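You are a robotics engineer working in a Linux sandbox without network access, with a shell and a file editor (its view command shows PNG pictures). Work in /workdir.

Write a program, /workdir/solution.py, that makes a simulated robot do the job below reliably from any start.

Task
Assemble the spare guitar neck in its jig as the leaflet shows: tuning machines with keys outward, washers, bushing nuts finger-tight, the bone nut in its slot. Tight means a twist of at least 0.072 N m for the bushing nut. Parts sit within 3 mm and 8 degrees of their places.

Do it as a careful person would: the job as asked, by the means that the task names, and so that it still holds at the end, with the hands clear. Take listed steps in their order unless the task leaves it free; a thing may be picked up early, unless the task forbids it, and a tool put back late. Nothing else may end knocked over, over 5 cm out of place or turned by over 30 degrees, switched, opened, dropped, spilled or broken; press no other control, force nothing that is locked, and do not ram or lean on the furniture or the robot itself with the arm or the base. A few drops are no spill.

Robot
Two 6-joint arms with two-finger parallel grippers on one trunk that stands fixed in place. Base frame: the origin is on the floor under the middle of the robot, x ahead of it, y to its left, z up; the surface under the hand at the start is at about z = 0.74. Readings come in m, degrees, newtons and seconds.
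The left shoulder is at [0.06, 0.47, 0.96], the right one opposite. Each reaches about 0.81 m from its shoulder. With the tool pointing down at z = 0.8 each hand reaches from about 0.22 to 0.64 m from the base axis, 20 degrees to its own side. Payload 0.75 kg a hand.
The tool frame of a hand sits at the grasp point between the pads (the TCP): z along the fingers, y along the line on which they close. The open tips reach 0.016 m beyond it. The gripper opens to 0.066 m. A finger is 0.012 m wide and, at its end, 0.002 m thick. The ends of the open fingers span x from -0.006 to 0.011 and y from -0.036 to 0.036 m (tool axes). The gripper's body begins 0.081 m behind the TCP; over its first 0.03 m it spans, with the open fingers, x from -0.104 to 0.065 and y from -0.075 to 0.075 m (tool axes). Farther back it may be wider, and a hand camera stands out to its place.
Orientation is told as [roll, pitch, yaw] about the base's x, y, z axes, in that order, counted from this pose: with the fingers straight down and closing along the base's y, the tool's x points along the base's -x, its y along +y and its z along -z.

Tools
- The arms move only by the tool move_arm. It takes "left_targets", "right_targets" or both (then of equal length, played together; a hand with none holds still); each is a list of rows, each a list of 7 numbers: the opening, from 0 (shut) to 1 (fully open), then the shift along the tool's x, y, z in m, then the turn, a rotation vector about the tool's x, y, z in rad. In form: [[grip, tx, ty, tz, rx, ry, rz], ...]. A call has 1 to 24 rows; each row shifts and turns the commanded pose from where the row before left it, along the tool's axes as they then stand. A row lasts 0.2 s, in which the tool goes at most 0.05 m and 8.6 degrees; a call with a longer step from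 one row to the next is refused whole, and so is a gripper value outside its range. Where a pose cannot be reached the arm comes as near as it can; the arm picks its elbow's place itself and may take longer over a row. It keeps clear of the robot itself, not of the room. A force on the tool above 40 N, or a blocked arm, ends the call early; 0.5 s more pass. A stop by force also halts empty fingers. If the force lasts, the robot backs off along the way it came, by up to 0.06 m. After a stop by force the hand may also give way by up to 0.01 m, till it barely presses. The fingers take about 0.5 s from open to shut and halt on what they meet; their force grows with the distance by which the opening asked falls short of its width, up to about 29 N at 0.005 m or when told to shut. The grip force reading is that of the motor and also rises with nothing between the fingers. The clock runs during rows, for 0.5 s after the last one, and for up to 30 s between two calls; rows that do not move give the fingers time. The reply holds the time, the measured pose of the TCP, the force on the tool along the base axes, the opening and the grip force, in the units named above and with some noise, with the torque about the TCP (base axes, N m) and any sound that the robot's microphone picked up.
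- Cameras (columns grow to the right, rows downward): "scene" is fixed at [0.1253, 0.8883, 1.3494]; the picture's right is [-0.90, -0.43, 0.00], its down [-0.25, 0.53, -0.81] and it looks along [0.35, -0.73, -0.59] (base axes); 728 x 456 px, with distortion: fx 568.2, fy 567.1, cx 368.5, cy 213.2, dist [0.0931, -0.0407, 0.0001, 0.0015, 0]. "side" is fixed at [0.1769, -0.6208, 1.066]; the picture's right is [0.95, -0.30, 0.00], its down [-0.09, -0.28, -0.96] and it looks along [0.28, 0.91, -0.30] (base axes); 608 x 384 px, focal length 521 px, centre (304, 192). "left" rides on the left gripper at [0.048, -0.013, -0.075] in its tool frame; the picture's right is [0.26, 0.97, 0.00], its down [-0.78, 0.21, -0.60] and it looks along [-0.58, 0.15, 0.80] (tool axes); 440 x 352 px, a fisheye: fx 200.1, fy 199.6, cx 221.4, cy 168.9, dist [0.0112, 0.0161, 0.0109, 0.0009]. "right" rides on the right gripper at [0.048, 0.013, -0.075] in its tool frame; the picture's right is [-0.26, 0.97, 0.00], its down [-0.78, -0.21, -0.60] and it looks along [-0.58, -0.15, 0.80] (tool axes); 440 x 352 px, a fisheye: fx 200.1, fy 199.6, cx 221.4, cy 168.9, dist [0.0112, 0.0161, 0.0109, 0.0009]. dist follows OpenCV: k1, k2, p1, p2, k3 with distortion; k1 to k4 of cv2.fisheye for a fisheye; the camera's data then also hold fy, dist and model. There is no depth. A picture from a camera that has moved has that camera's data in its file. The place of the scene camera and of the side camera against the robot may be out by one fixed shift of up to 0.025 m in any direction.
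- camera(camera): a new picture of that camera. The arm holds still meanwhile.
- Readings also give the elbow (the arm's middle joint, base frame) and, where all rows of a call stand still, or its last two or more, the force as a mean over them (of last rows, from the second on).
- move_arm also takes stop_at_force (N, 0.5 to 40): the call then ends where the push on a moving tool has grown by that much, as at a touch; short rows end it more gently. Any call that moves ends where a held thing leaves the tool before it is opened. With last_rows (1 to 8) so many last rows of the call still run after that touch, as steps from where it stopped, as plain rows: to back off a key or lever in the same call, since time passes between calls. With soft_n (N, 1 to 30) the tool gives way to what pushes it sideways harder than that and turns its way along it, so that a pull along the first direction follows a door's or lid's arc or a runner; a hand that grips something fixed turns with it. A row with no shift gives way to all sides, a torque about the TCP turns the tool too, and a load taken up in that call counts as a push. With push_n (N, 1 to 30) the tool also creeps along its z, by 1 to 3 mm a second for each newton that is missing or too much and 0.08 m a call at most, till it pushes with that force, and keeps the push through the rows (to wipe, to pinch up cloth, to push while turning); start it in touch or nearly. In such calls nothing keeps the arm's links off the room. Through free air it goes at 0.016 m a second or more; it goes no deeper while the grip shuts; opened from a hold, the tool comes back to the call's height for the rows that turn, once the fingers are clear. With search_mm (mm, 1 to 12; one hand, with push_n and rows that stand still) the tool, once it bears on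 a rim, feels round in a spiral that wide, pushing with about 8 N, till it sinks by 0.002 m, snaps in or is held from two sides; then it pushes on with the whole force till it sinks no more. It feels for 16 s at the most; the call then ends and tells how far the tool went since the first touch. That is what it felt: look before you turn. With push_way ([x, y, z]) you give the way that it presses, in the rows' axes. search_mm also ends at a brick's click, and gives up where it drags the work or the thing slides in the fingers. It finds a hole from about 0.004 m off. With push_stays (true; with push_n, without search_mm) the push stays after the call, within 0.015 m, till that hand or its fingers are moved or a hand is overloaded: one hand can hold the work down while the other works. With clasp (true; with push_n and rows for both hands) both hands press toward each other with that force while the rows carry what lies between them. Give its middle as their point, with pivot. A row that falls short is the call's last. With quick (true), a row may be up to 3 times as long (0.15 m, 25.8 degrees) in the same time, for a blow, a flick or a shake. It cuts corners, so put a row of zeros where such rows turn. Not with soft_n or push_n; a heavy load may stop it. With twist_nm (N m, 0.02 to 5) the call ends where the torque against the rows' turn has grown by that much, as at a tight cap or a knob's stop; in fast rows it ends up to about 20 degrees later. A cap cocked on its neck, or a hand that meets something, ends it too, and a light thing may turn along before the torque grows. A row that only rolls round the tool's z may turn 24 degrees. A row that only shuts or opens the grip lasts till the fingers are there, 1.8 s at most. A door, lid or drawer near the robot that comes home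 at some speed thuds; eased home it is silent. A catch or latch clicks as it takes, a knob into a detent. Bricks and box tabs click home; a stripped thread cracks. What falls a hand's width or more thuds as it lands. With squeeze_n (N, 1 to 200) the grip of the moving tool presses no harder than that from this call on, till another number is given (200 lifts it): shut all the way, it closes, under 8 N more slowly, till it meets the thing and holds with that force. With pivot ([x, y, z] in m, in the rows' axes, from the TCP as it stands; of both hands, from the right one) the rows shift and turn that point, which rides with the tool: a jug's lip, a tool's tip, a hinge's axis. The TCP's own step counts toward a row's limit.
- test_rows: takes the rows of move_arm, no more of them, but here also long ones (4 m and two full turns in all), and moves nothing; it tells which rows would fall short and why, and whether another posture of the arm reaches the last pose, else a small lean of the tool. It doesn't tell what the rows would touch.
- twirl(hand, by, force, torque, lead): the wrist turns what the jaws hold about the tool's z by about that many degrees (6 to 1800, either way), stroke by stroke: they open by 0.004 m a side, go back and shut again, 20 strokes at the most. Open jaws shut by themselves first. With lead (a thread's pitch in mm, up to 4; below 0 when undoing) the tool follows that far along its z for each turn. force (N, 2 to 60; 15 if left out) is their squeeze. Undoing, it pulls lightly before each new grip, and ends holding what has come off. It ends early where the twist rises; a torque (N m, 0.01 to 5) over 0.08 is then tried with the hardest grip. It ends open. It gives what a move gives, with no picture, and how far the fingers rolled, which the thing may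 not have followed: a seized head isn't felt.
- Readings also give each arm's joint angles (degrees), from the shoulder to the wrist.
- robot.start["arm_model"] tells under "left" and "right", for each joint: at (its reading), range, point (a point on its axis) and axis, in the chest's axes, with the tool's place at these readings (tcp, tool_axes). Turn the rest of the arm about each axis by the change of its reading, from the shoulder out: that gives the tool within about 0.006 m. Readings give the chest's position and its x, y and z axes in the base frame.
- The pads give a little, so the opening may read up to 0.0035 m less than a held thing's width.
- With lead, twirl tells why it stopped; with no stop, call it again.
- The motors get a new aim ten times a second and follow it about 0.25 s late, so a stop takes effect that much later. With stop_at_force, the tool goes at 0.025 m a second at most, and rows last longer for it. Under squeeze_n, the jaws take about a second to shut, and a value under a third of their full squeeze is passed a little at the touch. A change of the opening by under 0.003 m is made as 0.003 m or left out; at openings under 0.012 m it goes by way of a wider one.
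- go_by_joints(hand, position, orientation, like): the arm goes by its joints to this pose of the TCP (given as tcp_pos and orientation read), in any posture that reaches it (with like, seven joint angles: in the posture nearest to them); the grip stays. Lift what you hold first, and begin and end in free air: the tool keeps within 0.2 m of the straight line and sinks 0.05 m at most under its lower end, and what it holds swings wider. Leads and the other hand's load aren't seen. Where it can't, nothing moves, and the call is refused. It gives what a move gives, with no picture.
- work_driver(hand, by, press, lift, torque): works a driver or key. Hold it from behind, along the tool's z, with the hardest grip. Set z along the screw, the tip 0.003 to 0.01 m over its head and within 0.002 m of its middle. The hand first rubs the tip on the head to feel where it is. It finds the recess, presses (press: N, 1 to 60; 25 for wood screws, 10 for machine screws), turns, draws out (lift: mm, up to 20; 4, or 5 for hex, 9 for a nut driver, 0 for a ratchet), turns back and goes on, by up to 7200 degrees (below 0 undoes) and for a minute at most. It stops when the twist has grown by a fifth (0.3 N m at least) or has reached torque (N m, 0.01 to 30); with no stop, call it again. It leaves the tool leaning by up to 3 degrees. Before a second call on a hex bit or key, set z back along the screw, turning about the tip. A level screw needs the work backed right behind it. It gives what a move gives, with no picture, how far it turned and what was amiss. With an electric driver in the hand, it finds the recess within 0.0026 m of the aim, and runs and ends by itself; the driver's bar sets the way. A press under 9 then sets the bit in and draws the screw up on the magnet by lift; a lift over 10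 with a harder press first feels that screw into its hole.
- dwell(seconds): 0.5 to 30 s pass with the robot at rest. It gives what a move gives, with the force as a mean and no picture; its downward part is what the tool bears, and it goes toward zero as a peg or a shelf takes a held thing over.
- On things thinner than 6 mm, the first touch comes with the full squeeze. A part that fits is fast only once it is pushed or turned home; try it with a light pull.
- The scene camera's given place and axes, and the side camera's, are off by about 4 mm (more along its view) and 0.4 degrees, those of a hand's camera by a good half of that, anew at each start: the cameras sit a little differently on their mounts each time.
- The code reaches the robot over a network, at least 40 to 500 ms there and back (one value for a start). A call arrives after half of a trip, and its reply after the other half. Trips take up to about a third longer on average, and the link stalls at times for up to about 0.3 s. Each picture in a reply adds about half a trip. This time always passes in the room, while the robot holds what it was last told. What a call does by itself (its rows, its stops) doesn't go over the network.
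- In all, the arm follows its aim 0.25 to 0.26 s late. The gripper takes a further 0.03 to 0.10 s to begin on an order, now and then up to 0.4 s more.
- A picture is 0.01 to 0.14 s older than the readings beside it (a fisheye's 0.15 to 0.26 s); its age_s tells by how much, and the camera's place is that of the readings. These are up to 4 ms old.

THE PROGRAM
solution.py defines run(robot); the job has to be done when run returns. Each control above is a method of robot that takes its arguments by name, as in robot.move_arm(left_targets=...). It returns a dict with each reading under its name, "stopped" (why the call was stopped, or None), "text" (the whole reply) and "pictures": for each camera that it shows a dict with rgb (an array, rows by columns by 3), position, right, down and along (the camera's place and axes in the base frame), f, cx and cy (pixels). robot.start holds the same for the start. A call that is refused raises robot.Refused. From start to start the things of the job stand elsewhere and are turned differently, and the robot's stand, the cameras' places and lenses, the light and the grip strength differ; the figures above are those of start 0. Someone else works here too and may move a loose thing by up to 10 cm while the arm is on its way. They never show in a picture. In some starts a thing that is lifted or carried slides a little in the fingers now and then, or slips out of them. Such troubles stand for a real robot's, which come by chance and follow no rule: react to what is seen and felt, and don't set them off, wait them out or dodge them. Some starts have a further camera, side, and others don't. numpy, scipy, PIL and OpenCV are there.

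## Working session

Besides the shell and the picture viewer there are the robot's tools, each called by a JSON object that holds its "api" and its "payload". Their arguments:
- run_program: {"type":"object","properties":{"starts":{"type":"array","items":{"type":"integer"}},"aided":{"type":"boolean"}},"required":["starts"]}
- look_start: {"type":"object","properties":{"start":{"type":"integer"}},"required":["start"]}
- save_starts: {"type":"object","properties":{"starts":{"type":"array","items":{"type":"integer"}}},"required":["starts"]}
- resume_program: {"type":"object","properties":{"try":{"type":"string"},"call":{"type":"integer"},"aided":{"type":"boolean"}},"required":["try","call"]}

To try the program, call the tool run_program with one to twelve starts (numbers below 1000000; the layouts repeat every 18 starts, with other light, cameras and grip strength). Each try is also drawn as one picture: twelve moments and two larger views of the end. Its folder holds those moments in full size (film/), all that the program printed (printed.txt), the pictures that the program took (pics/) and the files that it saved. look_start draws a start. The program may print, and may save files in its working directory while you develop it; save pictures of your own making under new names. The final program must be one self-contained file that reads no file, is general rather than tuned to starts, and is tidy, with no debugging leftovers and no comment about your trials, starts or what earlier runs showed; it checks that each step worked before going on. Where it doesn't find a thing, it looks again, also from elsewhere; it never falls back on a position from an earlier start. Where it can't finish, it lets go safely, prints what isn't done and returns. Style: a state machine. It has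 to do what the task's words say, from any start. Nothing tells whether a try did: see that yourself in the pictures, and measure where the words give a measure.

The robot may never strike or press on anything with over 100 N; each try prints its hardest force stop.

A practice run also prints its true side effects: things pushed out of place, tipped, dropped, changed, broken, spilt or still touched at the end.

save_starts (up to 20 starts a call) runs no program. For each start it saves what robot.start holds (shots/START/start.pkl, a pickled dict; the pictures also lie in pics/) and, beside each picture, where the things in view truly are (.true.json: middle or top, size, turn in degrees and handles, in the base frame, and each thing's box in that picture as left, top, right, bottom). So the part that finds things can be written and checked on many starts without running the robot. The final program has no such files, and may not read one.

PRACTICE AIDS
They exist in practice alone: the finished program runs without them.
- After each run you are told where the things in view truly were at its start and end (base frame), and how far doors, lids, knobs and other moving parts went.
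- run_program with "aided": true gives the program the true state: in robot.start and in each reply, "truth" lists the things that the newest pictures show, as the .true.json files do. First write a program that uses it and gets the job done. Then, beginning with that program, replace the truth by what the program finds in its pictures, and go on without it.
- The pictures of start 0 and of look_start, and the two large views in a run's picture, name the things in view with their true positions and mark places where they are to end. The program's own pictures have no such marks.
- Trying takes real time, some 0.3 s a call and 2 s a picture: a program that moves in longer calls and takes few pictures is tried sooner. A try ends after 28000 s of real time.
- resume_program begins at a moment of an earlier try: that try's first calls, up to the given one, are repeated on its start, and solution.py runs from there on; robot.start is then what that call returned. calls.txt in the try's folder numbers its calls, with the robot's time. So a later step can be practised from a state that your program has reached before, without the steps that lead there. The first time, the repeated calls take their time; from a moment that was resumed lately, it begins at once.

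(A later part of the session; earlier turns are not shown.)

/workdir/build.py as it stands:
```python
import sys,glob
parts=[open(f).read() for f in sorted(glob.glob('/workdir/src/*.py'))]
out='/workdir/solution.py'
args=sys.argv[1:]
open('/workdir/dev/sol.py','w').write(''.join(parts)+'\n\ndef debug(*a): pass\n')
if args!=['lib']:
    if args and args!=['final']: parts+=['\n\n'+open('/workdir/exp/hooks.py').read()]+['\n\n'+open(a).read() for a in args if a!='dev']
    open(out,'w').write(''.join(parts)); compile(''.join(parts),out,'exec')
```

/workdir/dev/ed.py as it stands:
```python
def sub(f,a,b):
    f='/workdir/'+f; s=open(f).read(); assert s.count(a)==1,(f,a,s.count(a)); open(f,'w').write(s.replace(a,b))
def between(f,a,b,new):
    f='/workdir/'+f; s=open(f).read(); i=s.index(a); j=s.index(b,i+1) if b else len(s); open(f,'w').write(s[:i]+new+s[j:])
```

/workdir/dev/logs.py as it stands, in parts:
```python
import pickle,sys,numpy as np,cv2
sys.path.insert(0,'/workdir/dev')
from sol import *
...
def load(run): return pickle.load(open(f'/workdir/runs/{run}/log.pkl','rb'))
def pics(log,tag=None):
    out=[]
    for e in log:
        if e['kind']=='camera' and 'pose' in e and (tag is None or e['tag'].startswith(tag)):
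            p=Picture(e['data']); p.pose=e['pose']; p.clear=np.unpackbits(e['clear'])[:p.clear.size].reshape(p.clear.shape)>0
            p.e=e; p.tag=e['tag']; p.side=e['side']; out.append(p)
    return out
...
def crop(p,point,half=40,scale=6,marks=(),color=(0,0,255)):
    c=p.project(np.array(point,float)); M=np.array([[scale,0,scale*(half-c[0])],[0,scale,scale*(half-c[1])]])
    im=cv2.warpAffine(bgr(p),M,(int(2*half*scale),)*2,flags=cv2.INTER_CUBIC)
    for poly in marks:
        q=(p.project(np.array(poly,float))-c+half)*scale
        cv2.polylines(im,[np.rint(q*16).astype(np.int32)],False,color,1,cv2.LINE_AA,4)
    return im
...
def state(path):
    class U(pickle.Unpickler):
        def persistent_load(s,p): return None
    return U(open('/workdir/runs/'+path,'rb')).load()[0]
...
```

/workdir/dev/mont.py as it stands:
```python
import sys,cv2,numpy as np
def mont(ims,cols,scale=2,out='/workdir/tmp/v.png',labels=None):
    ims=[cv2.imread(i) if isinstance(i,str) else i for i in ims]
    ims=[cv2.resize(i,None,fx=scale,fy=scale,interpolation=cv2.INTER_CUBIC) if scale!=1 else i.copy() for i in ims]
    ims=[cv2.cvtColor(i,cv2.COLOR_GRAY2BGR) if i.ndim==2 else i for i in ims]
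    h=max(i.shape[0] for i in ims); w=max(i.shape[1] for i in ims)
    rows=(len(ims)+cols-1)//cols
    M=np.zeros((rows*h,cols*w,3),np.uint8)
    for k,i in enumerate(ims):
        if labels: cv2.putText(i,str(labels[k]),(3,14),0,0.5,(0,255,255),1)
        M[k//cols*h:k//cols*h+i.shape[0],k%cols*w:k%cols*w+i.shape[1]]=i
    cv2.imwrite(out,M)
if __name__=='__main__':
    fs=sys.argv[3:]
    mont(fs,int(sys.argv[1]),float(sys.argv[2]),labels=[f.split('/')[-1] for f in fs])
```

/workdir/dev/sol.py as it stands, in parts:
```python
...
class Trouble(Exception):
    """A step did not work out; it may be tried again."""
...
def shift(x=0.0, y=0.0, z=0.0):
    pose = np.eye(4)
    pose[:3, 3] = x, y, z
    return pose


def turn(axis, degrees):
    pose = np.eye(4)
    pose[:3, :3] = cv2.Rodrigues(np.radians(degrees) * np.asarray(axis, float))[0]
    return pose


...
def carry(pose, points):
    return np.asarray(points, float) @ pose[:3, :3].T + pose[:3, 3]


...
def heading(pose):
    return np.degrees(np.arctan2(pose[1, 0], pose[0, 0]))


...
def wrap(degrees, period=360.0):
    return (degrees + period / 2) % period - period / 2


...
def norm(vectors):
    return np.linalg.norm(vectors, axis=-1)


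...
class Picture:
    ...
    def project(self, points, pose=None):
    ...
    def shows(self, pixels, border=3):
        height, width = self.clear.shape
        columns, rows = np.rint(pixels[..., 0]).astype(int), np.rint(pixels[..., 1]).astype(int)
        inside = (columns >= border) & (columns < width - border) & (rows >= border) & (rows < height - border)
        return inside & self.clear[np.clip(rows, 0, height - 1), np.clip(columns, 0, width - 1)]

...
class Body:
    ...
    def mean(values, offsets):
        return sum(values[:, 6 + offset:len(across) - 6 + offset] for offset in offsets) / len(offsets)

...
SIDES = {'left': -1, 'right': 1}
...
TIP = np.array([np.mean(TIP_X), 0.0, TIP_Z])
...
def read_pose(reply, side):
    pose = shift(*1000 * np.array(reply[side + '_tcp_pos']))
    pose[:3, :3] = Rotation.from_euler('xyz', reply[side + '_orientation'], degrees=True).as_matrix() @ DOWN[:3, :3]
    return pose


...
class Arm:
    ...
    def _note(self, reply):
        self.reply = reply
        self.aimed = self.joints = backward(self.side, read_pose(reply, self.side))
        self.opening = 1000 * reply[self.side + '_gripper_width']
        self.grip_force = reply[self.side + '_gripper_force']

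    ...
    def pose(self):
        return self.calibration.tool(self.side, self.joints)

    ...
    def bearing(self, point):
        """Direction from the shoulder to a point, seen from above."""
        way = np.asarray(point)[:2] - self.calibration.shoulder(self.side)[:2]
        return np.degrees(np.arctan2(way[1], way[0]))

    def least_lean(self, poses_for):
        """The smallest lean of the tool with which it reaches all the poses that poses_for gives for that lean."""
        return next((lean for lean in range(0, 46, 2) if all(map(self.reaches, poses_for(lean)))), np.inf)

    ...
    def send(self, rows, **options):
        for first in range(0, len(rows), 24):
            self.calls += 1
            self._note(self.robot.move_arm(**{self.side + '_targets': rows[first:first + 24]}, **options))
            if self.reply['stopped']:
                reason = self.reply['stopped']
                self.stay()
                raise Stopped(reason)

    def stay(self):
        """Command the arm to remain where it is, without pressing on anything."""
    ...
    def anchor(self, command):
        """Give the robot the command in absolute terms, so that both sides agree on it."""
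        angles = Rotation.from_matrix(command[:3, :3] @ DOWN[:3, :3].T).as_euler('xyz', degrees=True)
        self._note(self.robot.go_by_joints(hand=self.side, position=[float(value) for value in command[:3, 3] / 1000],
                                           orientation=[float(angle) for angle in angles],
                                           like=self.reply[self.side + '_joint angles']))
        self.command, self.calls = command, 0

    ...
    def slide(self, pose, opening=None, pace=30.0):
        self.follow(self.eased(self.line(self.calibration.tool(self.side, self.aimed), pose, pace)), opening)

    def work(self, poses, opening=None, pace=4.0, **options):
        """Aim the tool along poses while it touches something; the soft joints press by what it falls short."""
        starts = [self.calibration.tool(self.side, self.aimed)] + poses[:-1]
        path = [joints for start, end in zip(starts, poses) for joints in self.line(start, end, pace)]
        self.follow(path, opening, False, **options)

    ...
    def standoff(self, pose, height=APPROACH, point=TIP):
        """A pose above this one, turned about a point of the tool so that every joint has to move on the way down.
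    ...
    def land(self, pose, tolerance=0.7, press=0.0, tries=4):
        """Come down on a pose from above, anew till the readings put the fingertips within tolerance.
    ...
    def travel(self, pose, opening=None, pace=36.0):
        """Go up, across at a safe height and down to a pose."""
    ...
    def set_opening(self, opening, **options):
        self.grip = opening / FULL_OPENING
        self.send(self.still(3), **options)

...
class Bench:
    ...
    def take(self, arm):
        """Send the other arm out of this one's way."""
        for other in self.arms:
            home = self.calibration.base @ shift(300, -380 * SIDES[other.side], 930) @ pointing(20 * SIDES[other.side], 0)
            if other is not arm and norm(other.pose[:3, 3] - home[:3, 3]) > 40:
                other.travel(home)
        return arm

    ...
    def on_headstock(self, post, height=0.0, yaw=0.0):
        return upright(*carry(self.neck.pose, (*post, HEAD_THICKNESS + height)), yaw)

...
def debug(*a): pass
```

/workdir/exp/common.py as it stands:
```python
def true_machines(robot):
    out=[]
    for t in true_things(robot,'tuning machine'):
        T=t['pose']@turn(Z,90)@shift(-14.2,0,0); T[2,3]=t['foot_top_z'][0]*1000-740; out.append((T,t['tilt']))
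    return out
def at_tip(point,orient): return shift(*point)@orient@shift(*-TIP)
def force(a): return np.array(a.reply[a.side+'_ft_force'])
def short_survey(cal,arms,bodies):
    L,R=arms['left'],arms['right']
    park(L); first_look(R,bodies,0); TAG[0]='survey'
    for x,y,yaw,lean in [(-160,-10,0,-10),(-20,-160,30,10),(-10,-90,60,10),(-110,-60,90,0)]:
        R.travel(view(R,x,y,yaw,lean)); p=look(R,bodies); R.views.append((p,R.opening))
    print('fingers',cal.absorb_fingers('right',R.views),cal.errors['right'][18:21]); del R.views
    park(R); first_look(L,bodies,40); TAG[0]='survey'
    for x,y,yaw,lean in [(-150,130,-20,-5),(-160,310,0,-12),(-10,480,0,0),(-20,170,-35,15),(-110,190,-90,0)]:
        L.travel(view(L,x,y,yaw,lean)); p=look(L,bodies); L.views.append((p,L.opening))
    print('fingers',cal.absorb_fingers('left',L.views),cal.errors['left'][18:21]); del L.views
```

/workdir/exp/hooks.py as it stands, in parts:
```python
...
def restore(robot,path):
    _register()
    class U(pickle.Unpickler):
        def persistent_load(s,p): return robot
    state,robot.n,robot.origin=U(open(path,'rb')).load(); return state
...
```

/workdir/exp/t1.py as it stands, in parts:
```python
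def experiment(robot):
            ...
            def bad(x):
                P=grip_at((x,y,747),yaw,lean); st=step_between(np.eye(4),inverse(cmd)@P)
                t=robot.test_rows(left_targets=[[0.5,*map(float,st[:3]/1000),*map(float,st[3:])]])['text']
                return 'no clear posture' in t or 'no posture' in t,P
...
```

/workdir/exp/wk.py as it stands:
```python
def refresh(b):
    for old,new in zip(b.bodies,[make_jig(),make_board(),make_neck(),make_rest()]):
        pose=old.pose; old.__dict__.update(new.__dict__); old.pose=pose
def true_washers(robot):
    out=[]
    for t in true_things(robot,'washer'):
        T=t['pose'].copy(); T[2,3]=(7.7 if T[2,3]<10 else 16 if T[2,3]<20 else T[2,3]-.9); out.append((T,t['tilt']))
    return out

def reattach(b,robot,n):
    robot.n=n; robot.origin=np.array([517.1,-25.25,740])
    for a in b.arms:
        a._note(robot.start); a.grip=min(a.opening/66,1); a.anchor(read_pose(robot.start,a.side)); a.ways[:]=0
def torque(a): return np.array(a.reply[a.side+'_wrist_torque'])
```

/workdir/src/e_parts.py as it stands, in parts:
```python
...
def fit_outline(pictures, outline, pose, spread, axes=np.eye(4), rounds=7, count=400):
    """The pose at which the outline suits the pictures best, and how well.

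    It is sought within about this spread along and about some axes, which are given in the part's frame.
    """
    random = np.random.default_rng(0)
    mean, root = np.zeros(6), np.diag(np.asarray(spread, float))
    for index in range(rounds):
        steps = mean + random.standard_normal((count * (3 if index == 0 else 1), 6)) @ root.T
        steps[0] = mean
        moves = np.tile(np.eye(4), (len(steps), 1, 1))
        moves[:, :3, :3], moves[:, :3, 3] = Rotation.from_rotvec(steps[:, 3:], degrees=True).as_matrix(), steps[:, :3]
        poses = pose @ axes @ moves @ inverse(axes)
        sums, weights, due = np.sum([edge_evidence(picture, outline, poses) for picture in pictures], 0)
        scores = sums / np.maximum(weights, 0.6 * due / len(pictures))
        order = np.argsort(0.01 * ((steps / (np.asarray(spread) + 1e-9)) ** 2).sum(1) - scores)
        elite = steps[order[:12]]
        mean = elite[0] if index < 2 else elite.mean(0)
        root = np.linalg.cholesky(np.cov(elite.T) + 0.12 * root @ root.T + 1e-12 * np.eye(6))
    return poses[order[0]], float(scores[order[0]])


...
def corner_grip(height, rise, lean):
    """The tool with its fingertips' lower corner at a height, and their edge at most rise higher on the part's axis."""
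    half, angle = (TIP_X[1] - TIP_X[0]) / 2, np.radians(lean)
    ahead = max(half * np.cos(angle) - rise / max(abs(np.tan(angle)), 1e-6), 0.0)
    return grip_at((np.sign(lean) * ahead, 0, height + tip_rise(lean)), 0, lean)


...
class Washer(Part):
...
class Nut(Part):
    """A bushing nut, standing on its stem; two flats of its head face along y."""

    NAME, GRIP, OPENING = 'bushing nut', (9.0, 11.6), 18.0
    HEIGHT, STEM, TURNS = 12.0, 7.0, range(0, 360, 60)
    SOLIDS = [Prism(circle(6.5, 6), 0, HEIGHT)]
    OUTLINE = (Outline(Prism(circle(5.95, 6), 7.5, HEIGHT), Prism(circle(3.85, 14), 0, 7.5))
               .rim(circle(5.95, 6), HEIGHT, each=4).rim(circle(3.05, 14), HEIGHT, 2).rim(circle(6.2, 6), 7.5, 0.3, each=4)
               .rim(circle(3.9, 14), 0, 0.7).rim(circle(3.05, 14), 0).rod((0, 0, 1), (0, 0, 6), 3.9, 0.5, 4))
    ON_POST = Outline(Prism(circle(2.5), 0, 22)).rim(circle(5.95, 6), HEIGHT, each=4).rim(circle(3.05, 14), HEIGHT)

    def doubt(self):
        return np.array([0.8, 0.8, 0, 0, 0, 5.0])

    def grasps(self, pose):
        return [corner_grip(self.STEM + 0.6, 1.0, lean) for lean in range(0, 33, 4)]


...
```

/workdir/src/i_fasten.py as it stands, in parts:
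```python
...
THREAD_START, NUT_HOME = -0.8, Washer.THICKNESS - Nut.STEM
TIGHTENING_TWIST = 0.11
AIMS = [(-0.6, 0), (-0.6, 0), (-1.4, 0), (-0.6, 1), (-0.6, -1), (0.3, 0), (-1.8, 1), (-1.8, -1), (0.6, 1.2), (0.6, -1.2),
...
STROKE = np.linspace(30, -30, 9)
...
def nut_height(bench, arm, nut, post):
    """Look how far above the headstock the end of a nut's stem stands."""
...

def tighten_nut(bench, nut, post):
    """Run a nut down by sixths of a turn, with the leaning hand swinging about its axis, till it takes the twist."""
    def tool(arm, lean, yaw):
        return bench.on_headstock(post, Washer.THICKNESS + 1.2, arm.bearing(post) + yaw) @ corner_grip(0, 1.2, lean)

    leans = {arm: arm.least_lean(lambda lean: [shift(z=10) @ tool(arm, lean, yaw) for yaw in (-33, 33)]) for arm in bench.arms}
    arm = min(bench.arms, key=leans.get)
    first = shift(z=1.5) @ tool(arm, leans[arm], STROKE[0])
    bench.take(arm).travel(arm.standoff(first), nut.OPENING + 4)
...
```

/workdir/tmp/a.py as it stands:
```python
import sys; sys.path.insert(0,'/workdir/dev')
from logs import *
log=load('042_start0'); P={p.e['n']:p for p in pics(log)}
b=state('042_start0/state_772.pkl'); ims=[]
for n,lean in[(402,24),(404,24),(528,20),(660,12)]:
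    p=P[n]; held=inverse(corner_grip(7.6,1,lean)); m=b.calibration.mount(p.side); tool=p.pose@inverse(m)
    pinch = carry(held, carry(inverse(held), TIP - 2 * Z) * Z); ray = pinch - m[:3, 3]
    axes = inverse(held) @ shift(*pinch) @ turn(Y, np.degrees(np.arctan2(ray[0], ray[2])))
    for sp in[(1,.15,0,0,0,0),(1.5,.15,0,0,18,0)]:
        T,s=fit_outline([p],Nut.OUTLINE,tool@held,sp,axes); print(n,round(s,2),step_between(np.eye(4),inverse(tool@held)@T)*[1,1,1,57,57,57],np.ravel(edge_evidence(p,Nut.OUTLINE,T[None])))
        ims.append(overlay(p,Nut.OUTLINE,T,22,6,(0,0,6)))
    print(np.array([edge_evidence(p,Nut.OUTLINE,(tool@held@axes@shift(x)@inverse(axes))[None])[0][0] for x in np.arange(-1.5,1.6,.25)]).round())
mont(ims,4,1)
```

View /workdir/tmp/v.png

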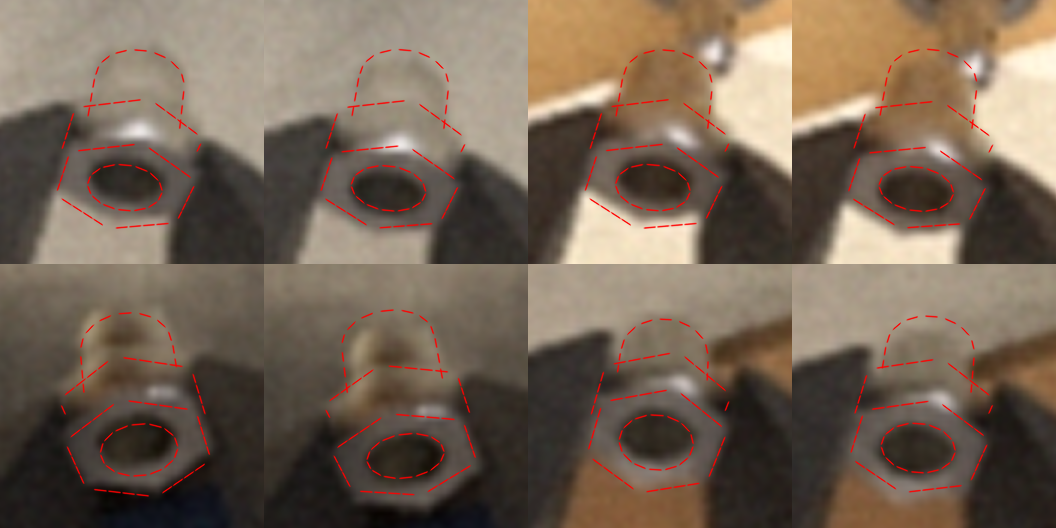

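```bash
cd /workdir && sed -i 's/(np.asarray(spread) + 1e-9)/(np.asarray(spread) + 1e-3)/' src/e_parts.py && python3 build.py lib && python3 tmp/a.py | grep -v '^\['
```

```text
402 1.44 [-0.06 -0.06 -0.08  0.   -0.   -0.  ] [72.31 50.3  63.8 ]
402 1.46 [-0.33 -0.02 -0.1  -0.    1.22  0.  ] [73.58 50.3  63.8 ]
404 1.4 [-0.19 -0.06 -0.23 -0.   -0.   -0.  ] [71.67 51.3  63.8 ]
404 1.45 [-0.24 -0.05 -0.24  0.    0.23 -0.  ] [72.71 50.3  63.8 ]
528 1.27 [ 0.03 -0.03  0.03  0.   -0.    0.  ] [64.95 50.   62.8 ]
528 1.36 [-0.37 -0.03  0.07  0.    2.19  0.  ] [69.82 51.5  63.3 ]
660 1.16 [ 0.49 -0.15  0.41 -0.    0.    0.  ] [55.82 48.   62.8 ]
660 1.19 [ 0.07 -0.06  0.46  0.    2.49 -0.  ] [56.9 48.  62.8]
```

```bash
cd /workdir && cat > tmp/a.py <<'E'
import sys; sys.path.insert(0,'/workdir/dev')
from logs import *
log=load('042_start0')
for i,e in enumerate(log):
    if e['kind']=='move_arm' and e['reply']['stopped']:
        s='left' if 'left_targets' in e['args'] else 'right'
        for f in (log[i-2],log[i-3],e,log[i+1]):
            r=f['reply']; print(f['n'],f['kind'],r[s+'_gripper_width'],r[s+'_gripper_force'],r[s+'_wrist_torque'],r[s+'_ft_force'],r[s+'_orientation'])
        print(e['text'][:200].replace('\n',' | '))
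E
python3 tmp/a.py
```

```text
504 go_by_joints 0.0184 0.0 [-0.05, 0.0, -0.03] [-12.5, 14.2, 0.6] [-1.3, -24.2, -11.2]
503 move_arm 0.0184 0.1 [-0.07, -0.04, -0.12] [-13.1, 14.1, 1.8] [-1.3, -24.2, -11.2]
506 move_arm 0.0103 28.8 [-0.12, -0.04, -0.09] [-4.9, 5.5, -0.9] [-1.6, -24.2, -30.1]
507 go_by_joints 0.0103 28.9 [-0.03, -0.15, 0.08] [-6.3, 6.0, -2.5] [-1.7, -24.0, -29.9]
clock: 1070.1 | left_tcp_pos: [0.5379, 0.0153, 0.807] | left_orientation: [-1.6, -24.2, -30.1] | left_ft_force: [-4.9, 5.5, -0.9] | left_wrist_torque: [-0.12, -0.04, -0.09] | left_gripper_width: 0.0103 | left_gri
509 move_arm 0.0046 29.2 [-0.11, -0.02, 0.12] [-14.2, 11.4, 4.6] [-0.7, -24.9, -71.4]
508 move_arm 0.0181 0.0 [-0.02, -0.09, -0.03] [-11.5, 12.8, 1.3] [-1.2, -24.4, -11.1]
511 move_arm 0.0103 29.1 [-0.15, -0.07, -0.04] [-10.3, 9.8, -1.5] [-1.4, -23.8, -31.1]
512 go_by_joints 0.0103 28.5 [-0.05, -0.14, 0.1] [-6.7, 7.2, -1.7] [-1.4, -23.7, -30.9]
clock: 1083.5 | left_tcp_pos: [0.5365, 0.0159, 0.807] | left_orientation: [-1.4, -23.8, -31.1] | left_ft_force: [-10.3, 9.8, -1.5] | left_wrist_torque: [-0.15, -0.07, -0.04] | left_gripper_width: 0.0103 | left_gr
630 go_by_joints 0.0184 0.0 [0.1, 0.01, -0.06] [-15.2, -12.4, 1.5] [1.1, -21.4, 69.4]
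629 move_arm 0.0184 0.1 [0.08, 0.0, -0.08] [-15.6, -11.1, 1.0] [1.1, -21.4, 69.3]
632 move_arm 0.0103 29.3 [-0.02, -0.13, 0.06] [1.1, 0.9, 0.1] [0.5, -21.7, 47.4]
633 go_by_joints 0.01 28.6 [0.17, -0.04, 0.08] [-4.1, -2.9, -2.8] [0.6, -21.7, 47.5]
clock: 1411.4 | left_tcp_pos: [0.2905, 0.3901, 0.9307] | left_orientation: [-0.3, -0.9, -17.8] | left_ft_force: [0.5, -0.3, -0.1] | left_wrist_torque: [0.04, 0.0, 0.0] | left_gripper_width: 0.0181 | left_gripper_
633 go_by_joints 0.01 28.6 [0.17, -0.04, 0.08] [-4.1, -2.9, -2.8] [0.6, -21.7, 47.5]
632 move_arm 0.0103 29.3 [-0.02, -0.13, 0.06] [1.1, 0.9, 0.1] [0.5, -21.7, 47.4]
635 move_arm 0.0103 28.6 [0.03, -0.06, -0.04] [2.5, 1.5, -1.2] [0.5, -21.3, 48.4]
636 go_by_joints 0.0103 29.5 [0.06, -0.23, 0.0] [-8.5, -7.8, -3.6] [0.5, -21.2, 48.5]
clock: 1417.0 | left_tcp_pos: [0.2905, 0.3901, 0.9307] | left_orientation: [-0.3, -0.9, -17.8] | left_ft_force: [0.9, 0.6, 0.4] | left_wrist_torque: [-0.02, 0.0, -0.02] | left_gripper_width: 0.0181 | left_gripper
762 go_by_joints 0.0184 0.0 [-0.05, 0.03, -0.08] [-2.2, 3.2, 0.6] [-1.0, -12.3, -14.2]
761 move_arm 0.0184 0.0 [-0.13, -0.02, -0.12] [-11.9, 14.0, 0.4] [-0.9, -12.2, -14.2]
764 move_arm 0.0103 29.2 [0.0, 0.06, -0.09] [1.4, -1.7, 0.4] [-0.8, -12.3, -27.2]
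765 go_by_joints 0.0103 29.3 [0.14, 0.05, 0.02] [7.9, -8.8, 0.4] [-0.7, -12.3, -27.1]
clock: 1795.4 | left_tcp_pos: [0.4934, 0.0143, 0.8053] | left_orientation: [-0.8, -12.3, -27.2] | left_ft_force: [1.4, -1.7, 0.4] | left_wrist_torque: [0.0, 0.06, -0.09] | left_gripper_width: 0.0103 | left_grippe
765 go_by_joints 0.0103 29.3 [0.14, 0.05, 0.02] [7.9, -8.8, 0.4] [-0.7, -12.3, -27.1]
764 move_arm 0.0103 29.2 [0.0, 0.06, -0.09] [1.4, -1.7, 0.4] [-0.8, -12.3, -27.2]
767 move_arm 0.0103 29.1 [0.07, 0.12, -0.11] [5.5, -4.7, 0.6] [-0.7, -12.2, -30.1]
768 go_by_joints 0.0103 28.9 [0.16, 0.07, 0.01] [7.9, -8.0, -0.4] [-0.7, -12.3, -30.0]
clock: 1800.9 | left_tcp_pos: [0.4938, 0.0142, 0.8055] | left_orientation: [-0.7, -12.2, -30.1] | left_ft_force: [5.5, -4.7, 0.6] | left_wrist_torque: [0.07, 0.12, -0.11] | left_gripper_width: 0.0103 | left_gripp
```

```bash
cd /workdir && cat > exp/u9.py <<'E'
def experiment(robot):
    b=restore(robot,'/workdir/runs/042_start0/state_772.pkl'); arm=b.left; robot.n=768
    arm._note(robot.start); arm.grip=0.; arm.stay(); start=arm.pose; c=b.on_headstock((-23,40))[:3,3]
    out=[]
    for a in list(np.arange(0,-16.1,-1))+list(np.arange(-14,30,2))+list(np.arange(26,-20,-2)):
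        arm.work([shift(*c)@turn(Z,a)@shift(*-c)@start],pace=40,pause=2)
        t=torque(arm); f=force(arm); tcp=arm.pose[:3,3]; tz=t[2]+np.cross((tcp-c)/1000,f)[2]
        debug('a',int(a),round(heading(arm.pose)-heading(start),1),'w',round(arm.opening,1),'tz',int(1000*t[2]),int(1000*tz))
E
python3 build.py exp/e1.py exp/common.py exp/wk.py exp/u9.py
```

```text
(no output)
```

{"api": "resume_program", "payload": {"try": "042_start0", "call": 768, "aided": true}}

```text
start 0: the program ran to its end; ended at 1894 s after 63 calls; force stops 0; side effects: nk bush1 is still touched; picture: runs/043_start0/film.png
truly, at the start (base frame, m): guitar neck middle [0.633, 0.215, 0.775], turned -90.0 degrees; tuning machine middle [0.39, 0.483, 0.76], turned 97.0 degrees; washer middle [0.383, 0.117, 0.749], turned -96.0 degrees; tuning machine middle [0.358, 0.346, 0.76], turned -98.0 degrees; washer middle [0.375, 0.076, 0.749], turned -71.0 degrees; tuning machine middle [0.436, 0.217, 0.76], turned 27.0 degrees; washer middle [0.403, 0.043, 0.757], turned -90.0 degrees; tuning machine middle [0.403, 0.398, 0.76], turned -80.0 degrees; washer middle [0.403, 0.007, 0.757], turned -90.0 degrees; tuning machine middle [0.433, 0.559, 0.76], turned -110.0 degrees; washer middle [0.363, -0.029, 0.749], turned -91.0 degrees; tuning machine middle [0.347, 0.27, 0.76], turned -62.0 degrees; washer middle [0.403, -0.065, 0.757], turned -90.0 degrees; bone nut middle [0.383, -0.103, 0.76], turned -90.0 degrees; bushing nut middle [0.364, 0.44, 0.746], turned 124.0 degrees; bushing nut middle [0.604, 0.255, 0.746], turned -33.0 degrees
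truly, at the end (base frame, m): guitar neck middle [0.518, 0.214, 0.783], turned -90.0 degrees; tuning machine middle [0.48, -0.065, 0.78], turned 90.0 degrees; washer middle [0.494, 0.015, 0.786], turned -163.0 degrees; tuning machine middle [0.554, -0.065, 0.78], turned -90.0 degrees; washer middle [0.54, 0.015, 0.786], turned -111.0 degrees; tuning machine middle [0.554, 0.015, 0.781], turned -91.0 degrees; washer middle [0.54, -0.025, 0.786], turned -124.0 degrees; tuning machine middle [0.48, 0.016, 0.781], turned 88.0 degrees; washer middle [0.541, -0.064, 0.786], turned -105.0 degrees; tuning machine middle [0.48, -0.025, 0.78], turned 89.0 degrees; washer middle [0.495, -0.064, 0.786], turned -98.0 degrees; tuning machine middle [0.554, -0.025, 0.78], turned -90.0 degrees; washer middle [0.495, -0.024, 0.786], turned -98.0 degrees; bone nut middle [0.383, -0.103, 0.76], turned -90.0 degrees; bushing nut middle [0.54, 0.015, 0.785], turned 92.0 degrees; bushing nut middle [0.584, 0.141, 0.746], turned -26.0 degrees
```

```bash
cd /workdir && cut -d' ' -f3- runs/043_start0/debug.txt | paste - - -
```

```text
0 0.0 w 10.3 tz 10 6	-1 -0.7 w 10.3 tz 140 135	-2 -2.0 w 10.3 tz 170 166
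-3 -2.7 w 10.3 tz 170 166	-4 -3.5 w 10.3 tz 190 185	-5 -4.8 w 10.0 tz 160 158
-6 -5.8 w 10.0 tz 210 204	-7 -6.6 w 10.0 tz 190 184	-8 -7.9 w 10.3 tz 180 179
-9 -8.6 w 10.3 tz 180 179	-10 -9.8 w 10.3 tz 220 219	-11 -10.5 w 10.3 tz 150 146
-12 -11.8 w 10.3 tz 190 187	-13 -12.5 w 10.3 tz 190 180	-14 -13.8 w 10.5 tz 250 244
-15 -14.6 w 10.5 tz 210 207	-16 -15.9 w 10.5 tz 180 180	-14 -13.8 w 10.3 tz 20 21
-12 -12.0 w 10.0 tz -10 -7	-10 -9.8 w 10.3 tz -90 -89	-8 -7.9 w 10.3 tz -130 -129
-6 -5.9 w 10.3 tz -120 -120	-4 -4.0 w 10.3 tz -140 -140	-2 -2.2 w 10.3 tz -150 -150
0 -0.4 w 10.3 tz -160 -160	2 1.9 w 10.0 tz -200 -198	4 3.9 w 10.3 tz -180 -180
6 5.8 w 10.3 tz -170 -170	8 7.7 w 10.3 tz -230 -229	10 9.9 w 10.3 tz -170 -169
12 11.8 w 10.3 tz -160 -160	14 13.7 w 10.3 tz -160 -161	16 15.9 w 10.3 tz -170 -167
18 17.8 w 10.3 tz -150 -158	20 19.7 w 10.3 tz -160 -169	22 22.0 w 10.3 tz -140 -134
24 23.9 w 10.3 tz -140 -152	26 25.8 w 10.3 tz -90 -76	28 27.7 w 10.3 tz -180 -171
26 25.8 w 10.0 tz 20 10	24 24.0 w 10.3 tz 30 19	22 21.9 w 10.3 tz 100 105
20 19.9 w 10.3 tz 120 125	18 17.9 w 10.3 tz 160 164	16 16.0 w 10.3 tz 160 164
14 14.0 w 10.3 tz 190 193	12 12.2 w 10.3 tz 140 141	10 10.3 w 10.3 tz 150 152
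8 8.0 w 10.3 tz 210 213	6 6.0 w 10.3 tz 180 182	4 4.2 w 10.3 tz 190 194
2 2.3 w 10.3 tz 150 154	0 0.2 w 10.3 tz 240 244	-2 -1.9 w 10.0 tz 180 182
-4 -3.7 w 10.0 tz 190 192	-6 -5.9 w 10.0 tz 160 162	-8 -7.7 w 10.0 tz 170 171
-10 -10.0 w 10.3 tz 200 203	-12 -11.7 w 10.3 tz 180 183	-14 -13.5 w 10.3 tz 210 209
-16 -15.7 w 10.5 tz 180 185	-18 -17.9 w 10.5 tz 180 185	
```

```bash
cd /workdir && cat > tmp/a.py <<'E'
import sys; sys.path.insert(0,'/workdir/dev')
from logs import *
log=load('042_start0'); b=state('042_start0/state_772.pkl')
for tag,post in zip(('nut0','nut1','nut2'),[(23,40),(23,0),(-23,40)]):
    c=b.on_headstock(post)[:3,3]; out=[];back=[]
    for i,e in enumerate(log):
        if e['kind']=='move_arm' and e['tag']==tag and 'twist_nm' in e['args']:
            for f,o in((e,out),(log[i+1],back)):
                s=f['side']; r=f['reply']; o.append(int(100*(r[s+'_wrist_torque'][2]+np.cross((f['pose'][:3,3]-c)/1000,r[s+'_ft_force'])[2])))
    print(out); print(back,np.mean(out[:30]),np.mean(back[:30]))
E
python3 tmp/a.py; cat exp/u5.py exp/u6.py; cat runs/035_start0/debug.txt runs/035_start0/printed.txt | head -60 | cut -c1-200
```

```text
def experiment(robot):
    b,nut,held=restore(robot,'/workdir/runs/031_start0/state_504.pkl'); cal=b.calibration
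    post=(23,-40); arm=b.right; TAG[0]='nut'
    centre=arm.bearing(post)
    def seat(z,yaw): return upright(*carry(b.neck.pose,(*post,HEAD_THICKNESS+z)),centre+yaw)
    g=corner_grip(0,1.2,20)
    def say():
        T=inverse(seat(0,0))@arm.pose@inverse(g); txt=arm.reply['text']
        return '%s %.1f w%.1f f%.0f tz%.2f %s'%(np.round(T[:3,3],1),heading(T),arm.opening,arm.grip_force,torque(arm)[2],txt[txt.find('sound'):][:80] if 'sound' in txt else '')
    h=4.0
    arm.anchor(arm.command)
    for i in range(30,39):
        arm.work([seat(h,a)@g for a in np.linspace(-30,30,9)[1:]],pace=40,pause=1); s0=say()
        if i>=34:
            p=b.look(arm); pose,score=fit_outline([p],nut.OUTLINE,seat(-5,30),(.3,.3,1,0,0,15)); T=inverse(seat(0,30))@pose; print('    seen',T[:3,3],round(heading(T),1),round(score,2))
        arm.grip=0.; arm.send(arm.still(1),squeeze_n=8 if i<33 else 200); print(i,s0,'|',say())
        if i==33: checkpoint(robot,(b,nut,held),'gripped')
        if i<33: arm.work([seat(h,a)@g for a in np.linspace(30,-30,9)[1:]],pace=40,pause=1); print('  ',say())
        else:
            for a in range(20,-31,-10):
                arm.work([seat(h,a+5)@g,seat(h,a)@g],pace=40,pause=3); print('  ',a,say(),round(np.degrees(arm.joints[5]-backward('right',arm.command)[5]),2))
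        arm.grip=18/66; arm.send(arm.still(1))
    robot.camera(camera='side')
def experiment(robot):
    import glob
    b,nut,held=restore(robot,glob.glob('/workdir/runs/032_start0/state_*.pkl')[0]); cal=b.calibration
    arm=b.right; arm._note(robot.start); arm.grip=18/66; arm.anchor(read_pose(robot.start,'right')); arm.ways[:]=0
    post=(23,-40); TAG[0]='nut'
    centre=arm.bearing(post)
    def seat(z,yaw): return upright(*carry(b.neck.pose,(*post,HEAD_THICKNESS+z)),centre+yaw)
    def where(g):
        T=inverse(seat(0,0))@arm.pose@inverse(g); return '%s'%np.round(T[:3,3],1)
    def tz(n=3):
        v=[torque(arm)[2]]
        for _ in range(n-1): arm.send(arm.still(1)); v.append(torque(arm)[2])
        return v
    for k,(ahead,h,lean,shut) in enumerate([(0,4,20,False),(0,4,20,True),(0,2.8,20,True),(2,3.5,20,True),(0,3.5,28,True),(0,5.5,20,True)]):
        g=shift(ahead)@corner_grip(0,1.2,lean)
        arm.anchor(arm.command)
        arm.work([seat(h,a)@g for a in np.linspace(-30,30,9)],pace=40,pause=1)
        if shut: arm.grip=0.; arm.send(arm.still(1))
        out=[]; ws=[]; w0=where(g)
        for a in range(27,5,-3):
            arm.work([seat(h,a)@g],pace=40,pause=1); v=tz(3 if k==0 else 2); out.append(np.mean(v)); ws.append(arm.opening)
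            if k==0 and a>20: print(v)
        print((ahead,h,lean),w0,where(g),np.array(out),np.round(ws,1))
        arm.grip=18/66; arm.send(arm.still(1))
        arm.work([seat(h,a)@g for a in (0,-7,-15,-22,-30)],pace=40,pause=1)
    g=corner_grip(0,1.2,20); h=3.6
    for tw in (.06,.08,.1,.13,.16):
        arm.anchor(arm.command)
        arm.work([seat(h,a)@g for a in np.linspace(-30,30,9)],pace=40,pause=1)
        arm.grip=0.; arm.send(arm.still(1))
        rows=arm.rows_to(arm.commands_for([cal.joints('right',seat(h,a)@g) for a in np.arange(28,-13,-2.)]))
        r=robot.move_arm(right_targets=rows,twist_nm=tw); arm._note(r)
        print(tw,round(wrap(heading(inverse(seat(0,0))@arm.pose@inverse(g))),1),torque(arm)[2],arm.opening,r['stopped'])
        arm.anchor(read_pose(r,'right')); arm.ways[:]=0
        arm.grip=18/66; arm.send(arm.still(1))
        arm.work([seat(h,-30)@g],pace=20,pause=1)
0 fetch washer [-134.1  142.2    7.7] (23.0, 40.0) left 12 None
247 sight washer [-1.49  0.02 -0.  ] [-0.  0.  0.] 1.32
249 sight washer [ 0.2  -0.16 -0.  ] [-0.  0.  0.] 1.4
255 landed [-0.4  0.3  0.4]
256 picked [1.2 1.9 0.3] 0.0
TROUBLE the fingers have lost a washer
== checkpoint washers call 258 t=531Traceback (most recent call last):
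  File "/workdir/tmp/a.py", line 9, in <module>
    s=f['side']; r=f['reply']; o.append(int(100*(r[s+'_wrist_torque'][2]+np.cross((f['pose'][:3,3]-c)/1000,r[s+'_ft_force'])[2])))
      ~^^^^^^^^
KeyError: 'side'
```

```bash
cd /workdir && sed -i "s/for f,o in((e,out),(log\[i+1\],back)):/for f,o in [(e,out),(log[i+1],back)]*(not e['reply']['stopped']):/" tmp/a.py && python3 tmp/a.py; cut -c1-170 runs/033_start0/printed.txt | head -30;  cut -c1-170 runs/032_start0/printed.txt | head -60
```

```text
[12, 11, 15, 11, 11, 12, 11, 11, 14, 14, 14, 12, 12, 15, 13, 0, 9, 12, 11, 13, 11, 15, 13, 9, 15, 10, 14, 6, 19, 12, 11, 14, 17, 10, 8, 19, 12]
[-10, -8, -10, -9, -6, -17, -10, -15, -11, -10, -12, -13, -9, -13, -13, -10, -13, -11, -18, -10, -11, -13, -12, -10, -6, -10, -11, -10, -9, -11, -12, -11, -7, -10, -13, -13, -14] 11.9 -11.033333333333333
[6, 9, 11, 11, 8, 11, 11, 13, 11, 9, 5, 10, 9, 12, 4, 3, 12, 7, 8, 6, 8, 4, 8, 10, 8, 6, 10, 8, 2, 10, 9, 7, 7, 13, 9, 16]
[-12, -12, -12, -8, -13, -9, -3, -8, -10, -7, -9, -11, -10, -7, -6, -9, -9, -8, -10, -10, 1, -8, -7, -11, -10, -9, -10, -4, -9, -5, -9, -10, -12, -1, -11, -9] 8.333333333333334 -8.5
[10, 12, 12, 13, 9, 10, 12, 17, 12, 9, 5, 11, 6, 11, 9, 7, 3, 10, 11, 9, 5, 6, 12, 9, 12, 11, 8, 10, 9, 7, 10, 7, 10, 15, 17, 11]
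[-9, -7, -4, -10, -7, -8, -5, -9, -9, -12, -11, -10, -7, -12, -11, -7, -11, -8, -8, -11, -11, -13, -13, -11, -7, -9, -10, -8, -9, -13, -8, -9, -9, -9, -4, -10] 9.566666666666666 -9.333333333333334
[np.float64(0.08), np.float64(0.08), np.float64(0.06)]
[np.float64(0.05), np.float64(0.11), np.float64(0.03)]
[np.float64(0.07), np.float64(0.05), np.float64(0.06)]
(0, 4, 20) [-0.5  0.6  2.5] [-1.1  0.5  1.7] [0.07 0.06 0.06 0.06 0.07 0.06 0.08 0.05] [18.4 18.4 18.4 18.4 18.4 18.4 18.4 18.4]
(0, 4, 20) [0.6 0.  3. ] [-0.6 -0.3  2.7] [0.06 0.11 0.15 0.15 0.17 0.16 0.16 0.15] [10.3 10.3 10.3 10.3 10.3 10.5 10.5 10.8]
(0, 2.8, 20) [ 0.1 -0.4  3. ] [-0.3 -0.6  2.7] [0.03 0.08 0.12 0.15 0.15 0.18 0.18 0.17] [10.  10.3 10.3 10.3 10.3 10.3 10.5 10.5]
(2, 3.5, 20) [ 0.1 -0.1  3. ] [ 0.2 -0.3  2.7] [0.04 0.04 0.08 0.15 0.12 0.17 0.15 0.14] [10.3 10.3 10.3 10.3 10.3 10.  10.3 10.5]
(0, 3.5, 28) [-0.1 -0.2  2.8] [-0.6 -0.3  2.5] [0.06 0.   0.07 0.09 0.15 0.12 0.13 0.15] [10.5 10.3 10.3 10.3 10.3 10.3 10.3 10.3]
(0, 5.5, 20) [-1.1 -1.   4.6] [-0.1  0.1  5.5] [-0.03 -0.02  0.04  0.1   0.18  0.18  0.18  0.15] [10.5 10.  10.3 10.  10.3 10.  10.3 10.3]
0.06 11.0 -0.03 10.3 stopped in row 11 (right hand): the torque grew by the amount asked; the commanded pose is now the measured one
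0.08 12.7 -0.06 10.3 stopped in row 10 (right hand): the torque grew by the amount asked; the commanded pose is now the measured one
0.1 11.1 -0.04 10.3 stopped in row 11 (right hand): the torque grew by the amount asked; the commanded pose is now the measured one
0.13 8.2 -0.01 10.0 stopped in row 12 (right hand): the torque grew by the amount asked; the commanded pose is now the measured one
0.16 6.8 0.0 10.0 stopped in row 13 (right hand): the torque grew by the amount asked; the commanded pose is now the measured one
30 [-0.7 -0.2  2.1] 30.1 w17.8 f0 tz-0.07  | [ 0.7 -0.2  2.9] 30.3 w10.8 f9 tz-0.08 
   [ 0.  -0.7  2.5] -29.9 w10.8 f8 tz0.09 
31 [-1.4 -0.2  3. ] 29.9 w17.8 f0 tz-0.07  | [ 0.2 -0.4  2.9] 30.1 w10.8 f10 tz-0.09 
   [-0.6 -0.3  2.6] -30.0 w10.8 f9 tz0.04 
32 [-0.5 -0.4  3.5] 30.0 w17.8 f0 tz-0.07  | [ 0.4 -0.3  4. ] 30.1 w10.8 f10 tz-0.01 
   [-0.3 -0.4  3.3] -30.1 w10.8 f10 tz0.09 
33 [-0.6 -0.8  2.8] 30.2 w17.8 f0 tz-0.10  | [-0.3 -0.7  2.9] 30.3 w10.3 f29 tz-0.05 
== checkpoint gripped call 519 t=1019
   20 [-0.4 -0.6  2.7] 20.0 w10.3 f29 tz0.07  -0.32
   10 [-0.5 -0.4  2.6] 9.9 w10.3 f29 tz0.06  -0.29
   0 [-0.6 -0.4  2.6] 0.1 w10.3 f29 tz0.07  -0.43
   -10 [-0.6 -0.5  2.4] -9.8 w10.3 f29 tz0.06  -0.69
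   -20 [-0.5 -0.5  2.3] -20.1 w10.3 f29 tz0.10  -0.14
   -30 [-0.7 -0.4  2.4] -30.0 w10.3 f30 tz0.08  -0.48
    seen [-0.35 -0.01 -5.05] 1.0 0.46
34 [-0.5 -0.7  2.6] 29.9 w18.1 f0 tz-0.07  | [-0.5 -0.7  3.1] 29.9 w10.3 f29 tz-0.05 
   20 [-0.9 -0.2  3. ] 20.0 w10.3 f29 tz0.05  -0.35
   10 [-0.9 -0.2  2.8] 9.9 w10.3 f29 tz0.06  -0.14
   0 [-0.9 -0.1  2.7] 0.1 w10.3 f29 tz0.09  -0.43
   -10 [-0.6 -0.2  2.6] -9.9 w10.3 f29 tz0.07  -0.54
   -20 [-0.6 -0.2  2.6] -19.9 w10.3 f29 tz0.08  -0.6
   -30 [-0.6 -0.1  2.6] -29.9 w10.3 f29 tz0.11  -0.57
    seen [ 0.27 -0.07 -5.52] 0.7 0.57
35 [-0.  -0.5  3.5] 29.9 w18.1 f0 tz-0.06  | [1.  0.3 3.6] 30.2 w10.5 f28 tz-0.09 
   20 [0.9 0.3 3.4] 20.0 w10.5 f30 tz0.07  -0.28
   10 [0.8 0.1 3.5] 10.0 w10.5 f29 tz0.13  -0.27
   0 [ 0.8 -0.2  3.4] 0.2 w10.5 f29 tz0.10  -0.55
   -10 [ 0.6 -0.7  3.3] -9.9 w10.5 f29 tz0.11  -0.51
   -20 [ 0.4 -0.8  3.3] -19.8 w10.5 f29 tz0.12  -0.63
   -30 [ 0.3 -1.1  3.2] -30.0 w10.5 f29 tz0.16  -0.14
    seen [-0.46 -0.04 -5.32] 2.0 0.57
36 [-0.2 -1.1  2.6] 30.1 w18.6 f0 tz-0.07  | [ 0.5 -0.1  3.2] 30.3 w10.3 f29 tz-0.04 
   20 [ 0.2 -0.1  3.1] 20.3 w10.3 f28 tz0.20  -0.52
   10 [-0.7 -0.2  2.8] 10.1 w10.8 f29 tz0.13  -0.43
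   0 [-0.8 -0.3  2.8] 0.3 w11.1 f29 tz0.10  -0.58
   -10 [-0.9 -0.2  2.7] -10.0 w11.1 f29 tz0.09  -0.4
   -20 [-0.4 -0.4  2.7] -19.9 w10.8 f29 tz0.11  -0.56
   -30 [-0.5 -0.2  2.7] -30.0 w10.5 f29 tz0.03  -0.41
    seen [-0.31 -0.03 -4.96] 4.1 0.49
37 [-0.5 -0.8  2.1] 30.0 w18.4 f0 tz-0.06  | [-0.4  0.   3. ] 30.1 w10.3 f28 tz-0.11 
   20 [-0.9 -0.1  2.9] 20.2 w10.0 f29 tz0.16  -0.74
   10 [-0.4  0.1  2.8] 10.3 w10.8 f29 tz0.15  -0.65
   0 [-0.5  0.   2.7] 0.4 w11.1 f29 tz0.12  -0.7
   -10 [-0.6 -0.   2.7] -9.9 w11.1 f29 tz0.07  -0.45
   -20 [-0.7  0.   2.7] -20.2 w10.8 f29 tz0.05  -0.28
   -30 [-0.2 -0.5  2.9] -30.2 w10.3 f29 tz0.00  -0.07
    seen [-0.04  0.05 -4.81] 2.8 0.43
38 [ 0.6 -1.2  3.3] 30.0 w18.4 f0 tz-0.04  | [ 0.  -0.2  3.2] 30.1 w10.3 f29 tz-0.06 
   20 [-0.  -0.2  3.1] 20.3 w10.3 f29 tz0.12  -0.83
   10 [-0.7 -0.4  3.1] 10.2 w10.5 f29 tz0.13  -0.51
   0 [-0.8 -0.1  3. ] 0.2 w11.1 f29 tz0.12  -0.57
   -10 [-0.2 -0.2  2.8] -9.8 w11.1 f29 tz0.12  -0.68
   -20 [ 0.1 -0.2  2.9] -19.9 w10.8 f29 tz0.11  -0.8
   -30 [ 0.6 -0.8  2.7] -30.4 w10.5 f29 tz-0.08  0.01
```

```bash
cd /workdir
cat > tmp/e.py <<'E'
import sys; sys.path.insert(0,'/workdir/dev')
from ed import *
between('src/i_fasten.py','def tighten_nut(',None,'''def twist_nut(arm, poses, flats, stepwise):
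    """Grip a nut and turn it along the poses, stepwise once it resists.

    Returns the poses passed and whether the nut has forced the shut fingers apart. That takes their whole strength,
    about 0.1 N m, and so tells that it is tight.
    """
    done = 0
    if stepwise:
        arm.set_opening(0)
    else:
        try:
            arm.work(poses[1:], 0, pace=40, lead=1, twist_nm=FIRST_RESISTANCE)
            return poses, False
        except Stopped:
            done = np.argmin([abs(wrap(heading(arm.pose) - heading(pose))) for pose in poses])
    while done + 1 < len(poses):
        done += 1
        arm.work([poses[done]], pace=40)
        if flats + 0.4 < arm.opening < flats + 2:
            return poses[:done + 1], True
    return poses, False


def tighten_nut(bench, nut, post):
    """Run a nut down by sixths of a turn, with the leaning hand swinging about its axis, till it is tight."""
    def stroke(arm, lean):
        return [bench.on_headstock(post, Washer.THICKNESS + 1.2, arm.bearing(post) + yaw) @ corner_grip(0, 1.2, lean)
                for yaw in STROKE]

    leans = {arm: arm.least_lean(lambda lean: [shift(z=14) @ pose for pose in stroke(arm, lean)]) for arm in bench.arms}
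    arm = min(bench.arms, key=leans.get)
    poses = stroke(arm, leans[arm])
    bench.take(arm).travel(arm.standoff(shift(z=1.5) @ poses[0]), nut.OPENING + 4)
    heights = [nut_height(bench, arm, nut, post)]
    debug('tighten', post, arm.side, leans[arm])
    arm.land(shift(z=1.5) @ poses[0], 2.0)
    bias, widths, forced = np.zeros(3), [nut.WIDTH], 0
    for count in range(1, 73):
        passed, tight = twist_nut(arm, [shift(*-bias) @ pose for pose in poses], np.median(widths),
                                  forced or heights[-1] < NUT_HOME + 0.3 and count > 34)
        forced = forced + 1 if tight else 0
        widths.append(arm.opening)
        arm.work(passed[::-1], nut.OPENING, pace=40, lead=1)
        miss = carry(arm.pose, TIP) - carry(poses[0], TIP)
        bias = np.clip(bias + 0.4 * miss, -3, 3)
        debug('stroke', count, widths[-1], len(passed), forced, miss)
        if count % 6 == 0 or forced == 2:
            arm.anchor(arm.command)
            heights.append(nut_height(bench, arm, nut, post))
            if forced == 2 or len(heights) > 3 and heights[-1] > max(heights[-4] - 0.7, NUT_HOME + 2):
                break
    arm.slide(shift(z=30) @ arm.pose)
    if forced < 2 or heights[-1] > NUT_HOME + 2:
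        raise Trouble('a bushing nut does not run down its thread')
    nut.tight = True
''')
sub('src/i_fasten.py','TIGHTENING_TWIST = 0.11','FIRST_RESISTANCE = 0.09')
sub('src/e_parts.py','''    HEIGHT, STEM, TURNS = 12.0, 7.0, range(0, 360, 60)''','''    WIDTH, HEIGHT, STEM, TURNS = 10.4, 12.0, 7.0, range(0, 360, 60)''')
E
python3 tmp/e.py; python3 build.py lib; cat > tmp/a.py <<'E'
import sys,glob; sys.path.insert(0,'/workdir/dev')
from logs import *
for f in sorted(glob.glob('/workdir/runs/0[1-3]*/log.pkl')):
    if f.split('/')[-2].endswith('start0'): continue
    log=pickle.load(open(f,'rb')); print(f.split('/')[-2],[max([e['reply'][s+'_gripper_force'] for e in log if 'reply' in e]) for s in SIDES])
b=state('042_start0/state_772.pkl'); ims=[]
for run in ('024_start0',):
  for p in pics(load(run)):
    for pt in (carry(b.neck.pose,(0,97,20)),(-134.1,-78,18)):
        if norm(p.eye-pt)<170 and p.shows(p.project(pt),30): ims.append(crop(p,pt,60,2.5))
mont(ims[:12],4,1)
E
python3 tmp/a.py
```

```text
Traceback (most recent call last):
  File "/workdir/tmp/a.py", line 5, in <module>
    log=pickle.load(open(f,'rb')); print(f.split('/')[-2],[max([e['reply'][s+'_gripper_force'] for e in log if 'reply' in e]) for s in SIDES])
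                                                                ~~~~~~~~~~^^^^^^^^^^^^^^^^^^^^
KeyError: 'left_gripper_force'
```

View /workdir/tmp/v.png

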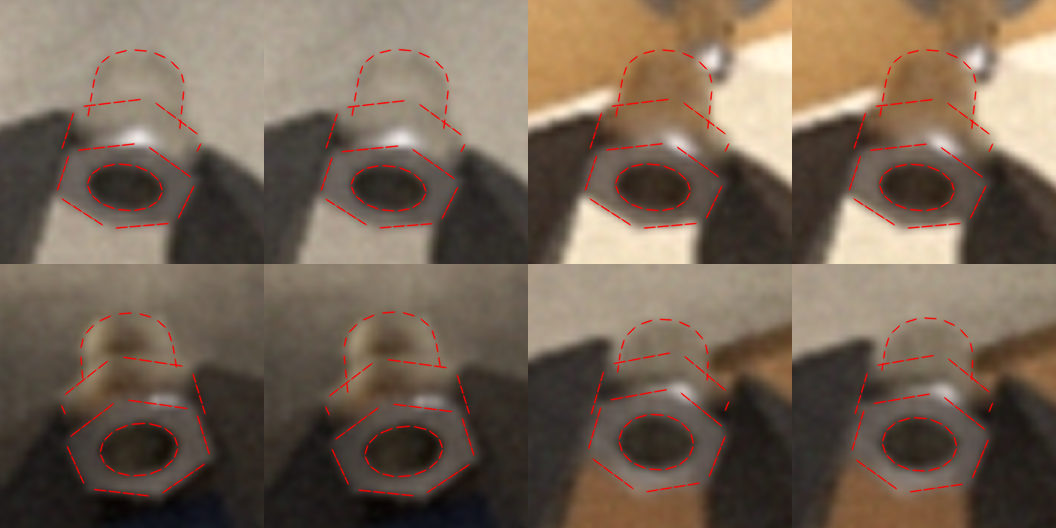

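```bash
cd /workdir && sed -i "s/e\['reply'\]\[s+'_gripper_force'\]/e['reply'].get(s+'_gripper_force',0)/" tmp/a.py && python3 tmp/a.py
```

```text
014_start23 [0.2, 23.4]
016_start23 [23.5, 23.4]
017_start23 [0.2, 0.1]
018_start23 [23.6, 23.6]
036_start1 [0.3, 33.6]
036_start10 [0.2, 29.4]
036_start5 [0.2, 33.6]
039_start1 [0.2, 0.2]
039_start2 [0.2, 0.2]
```

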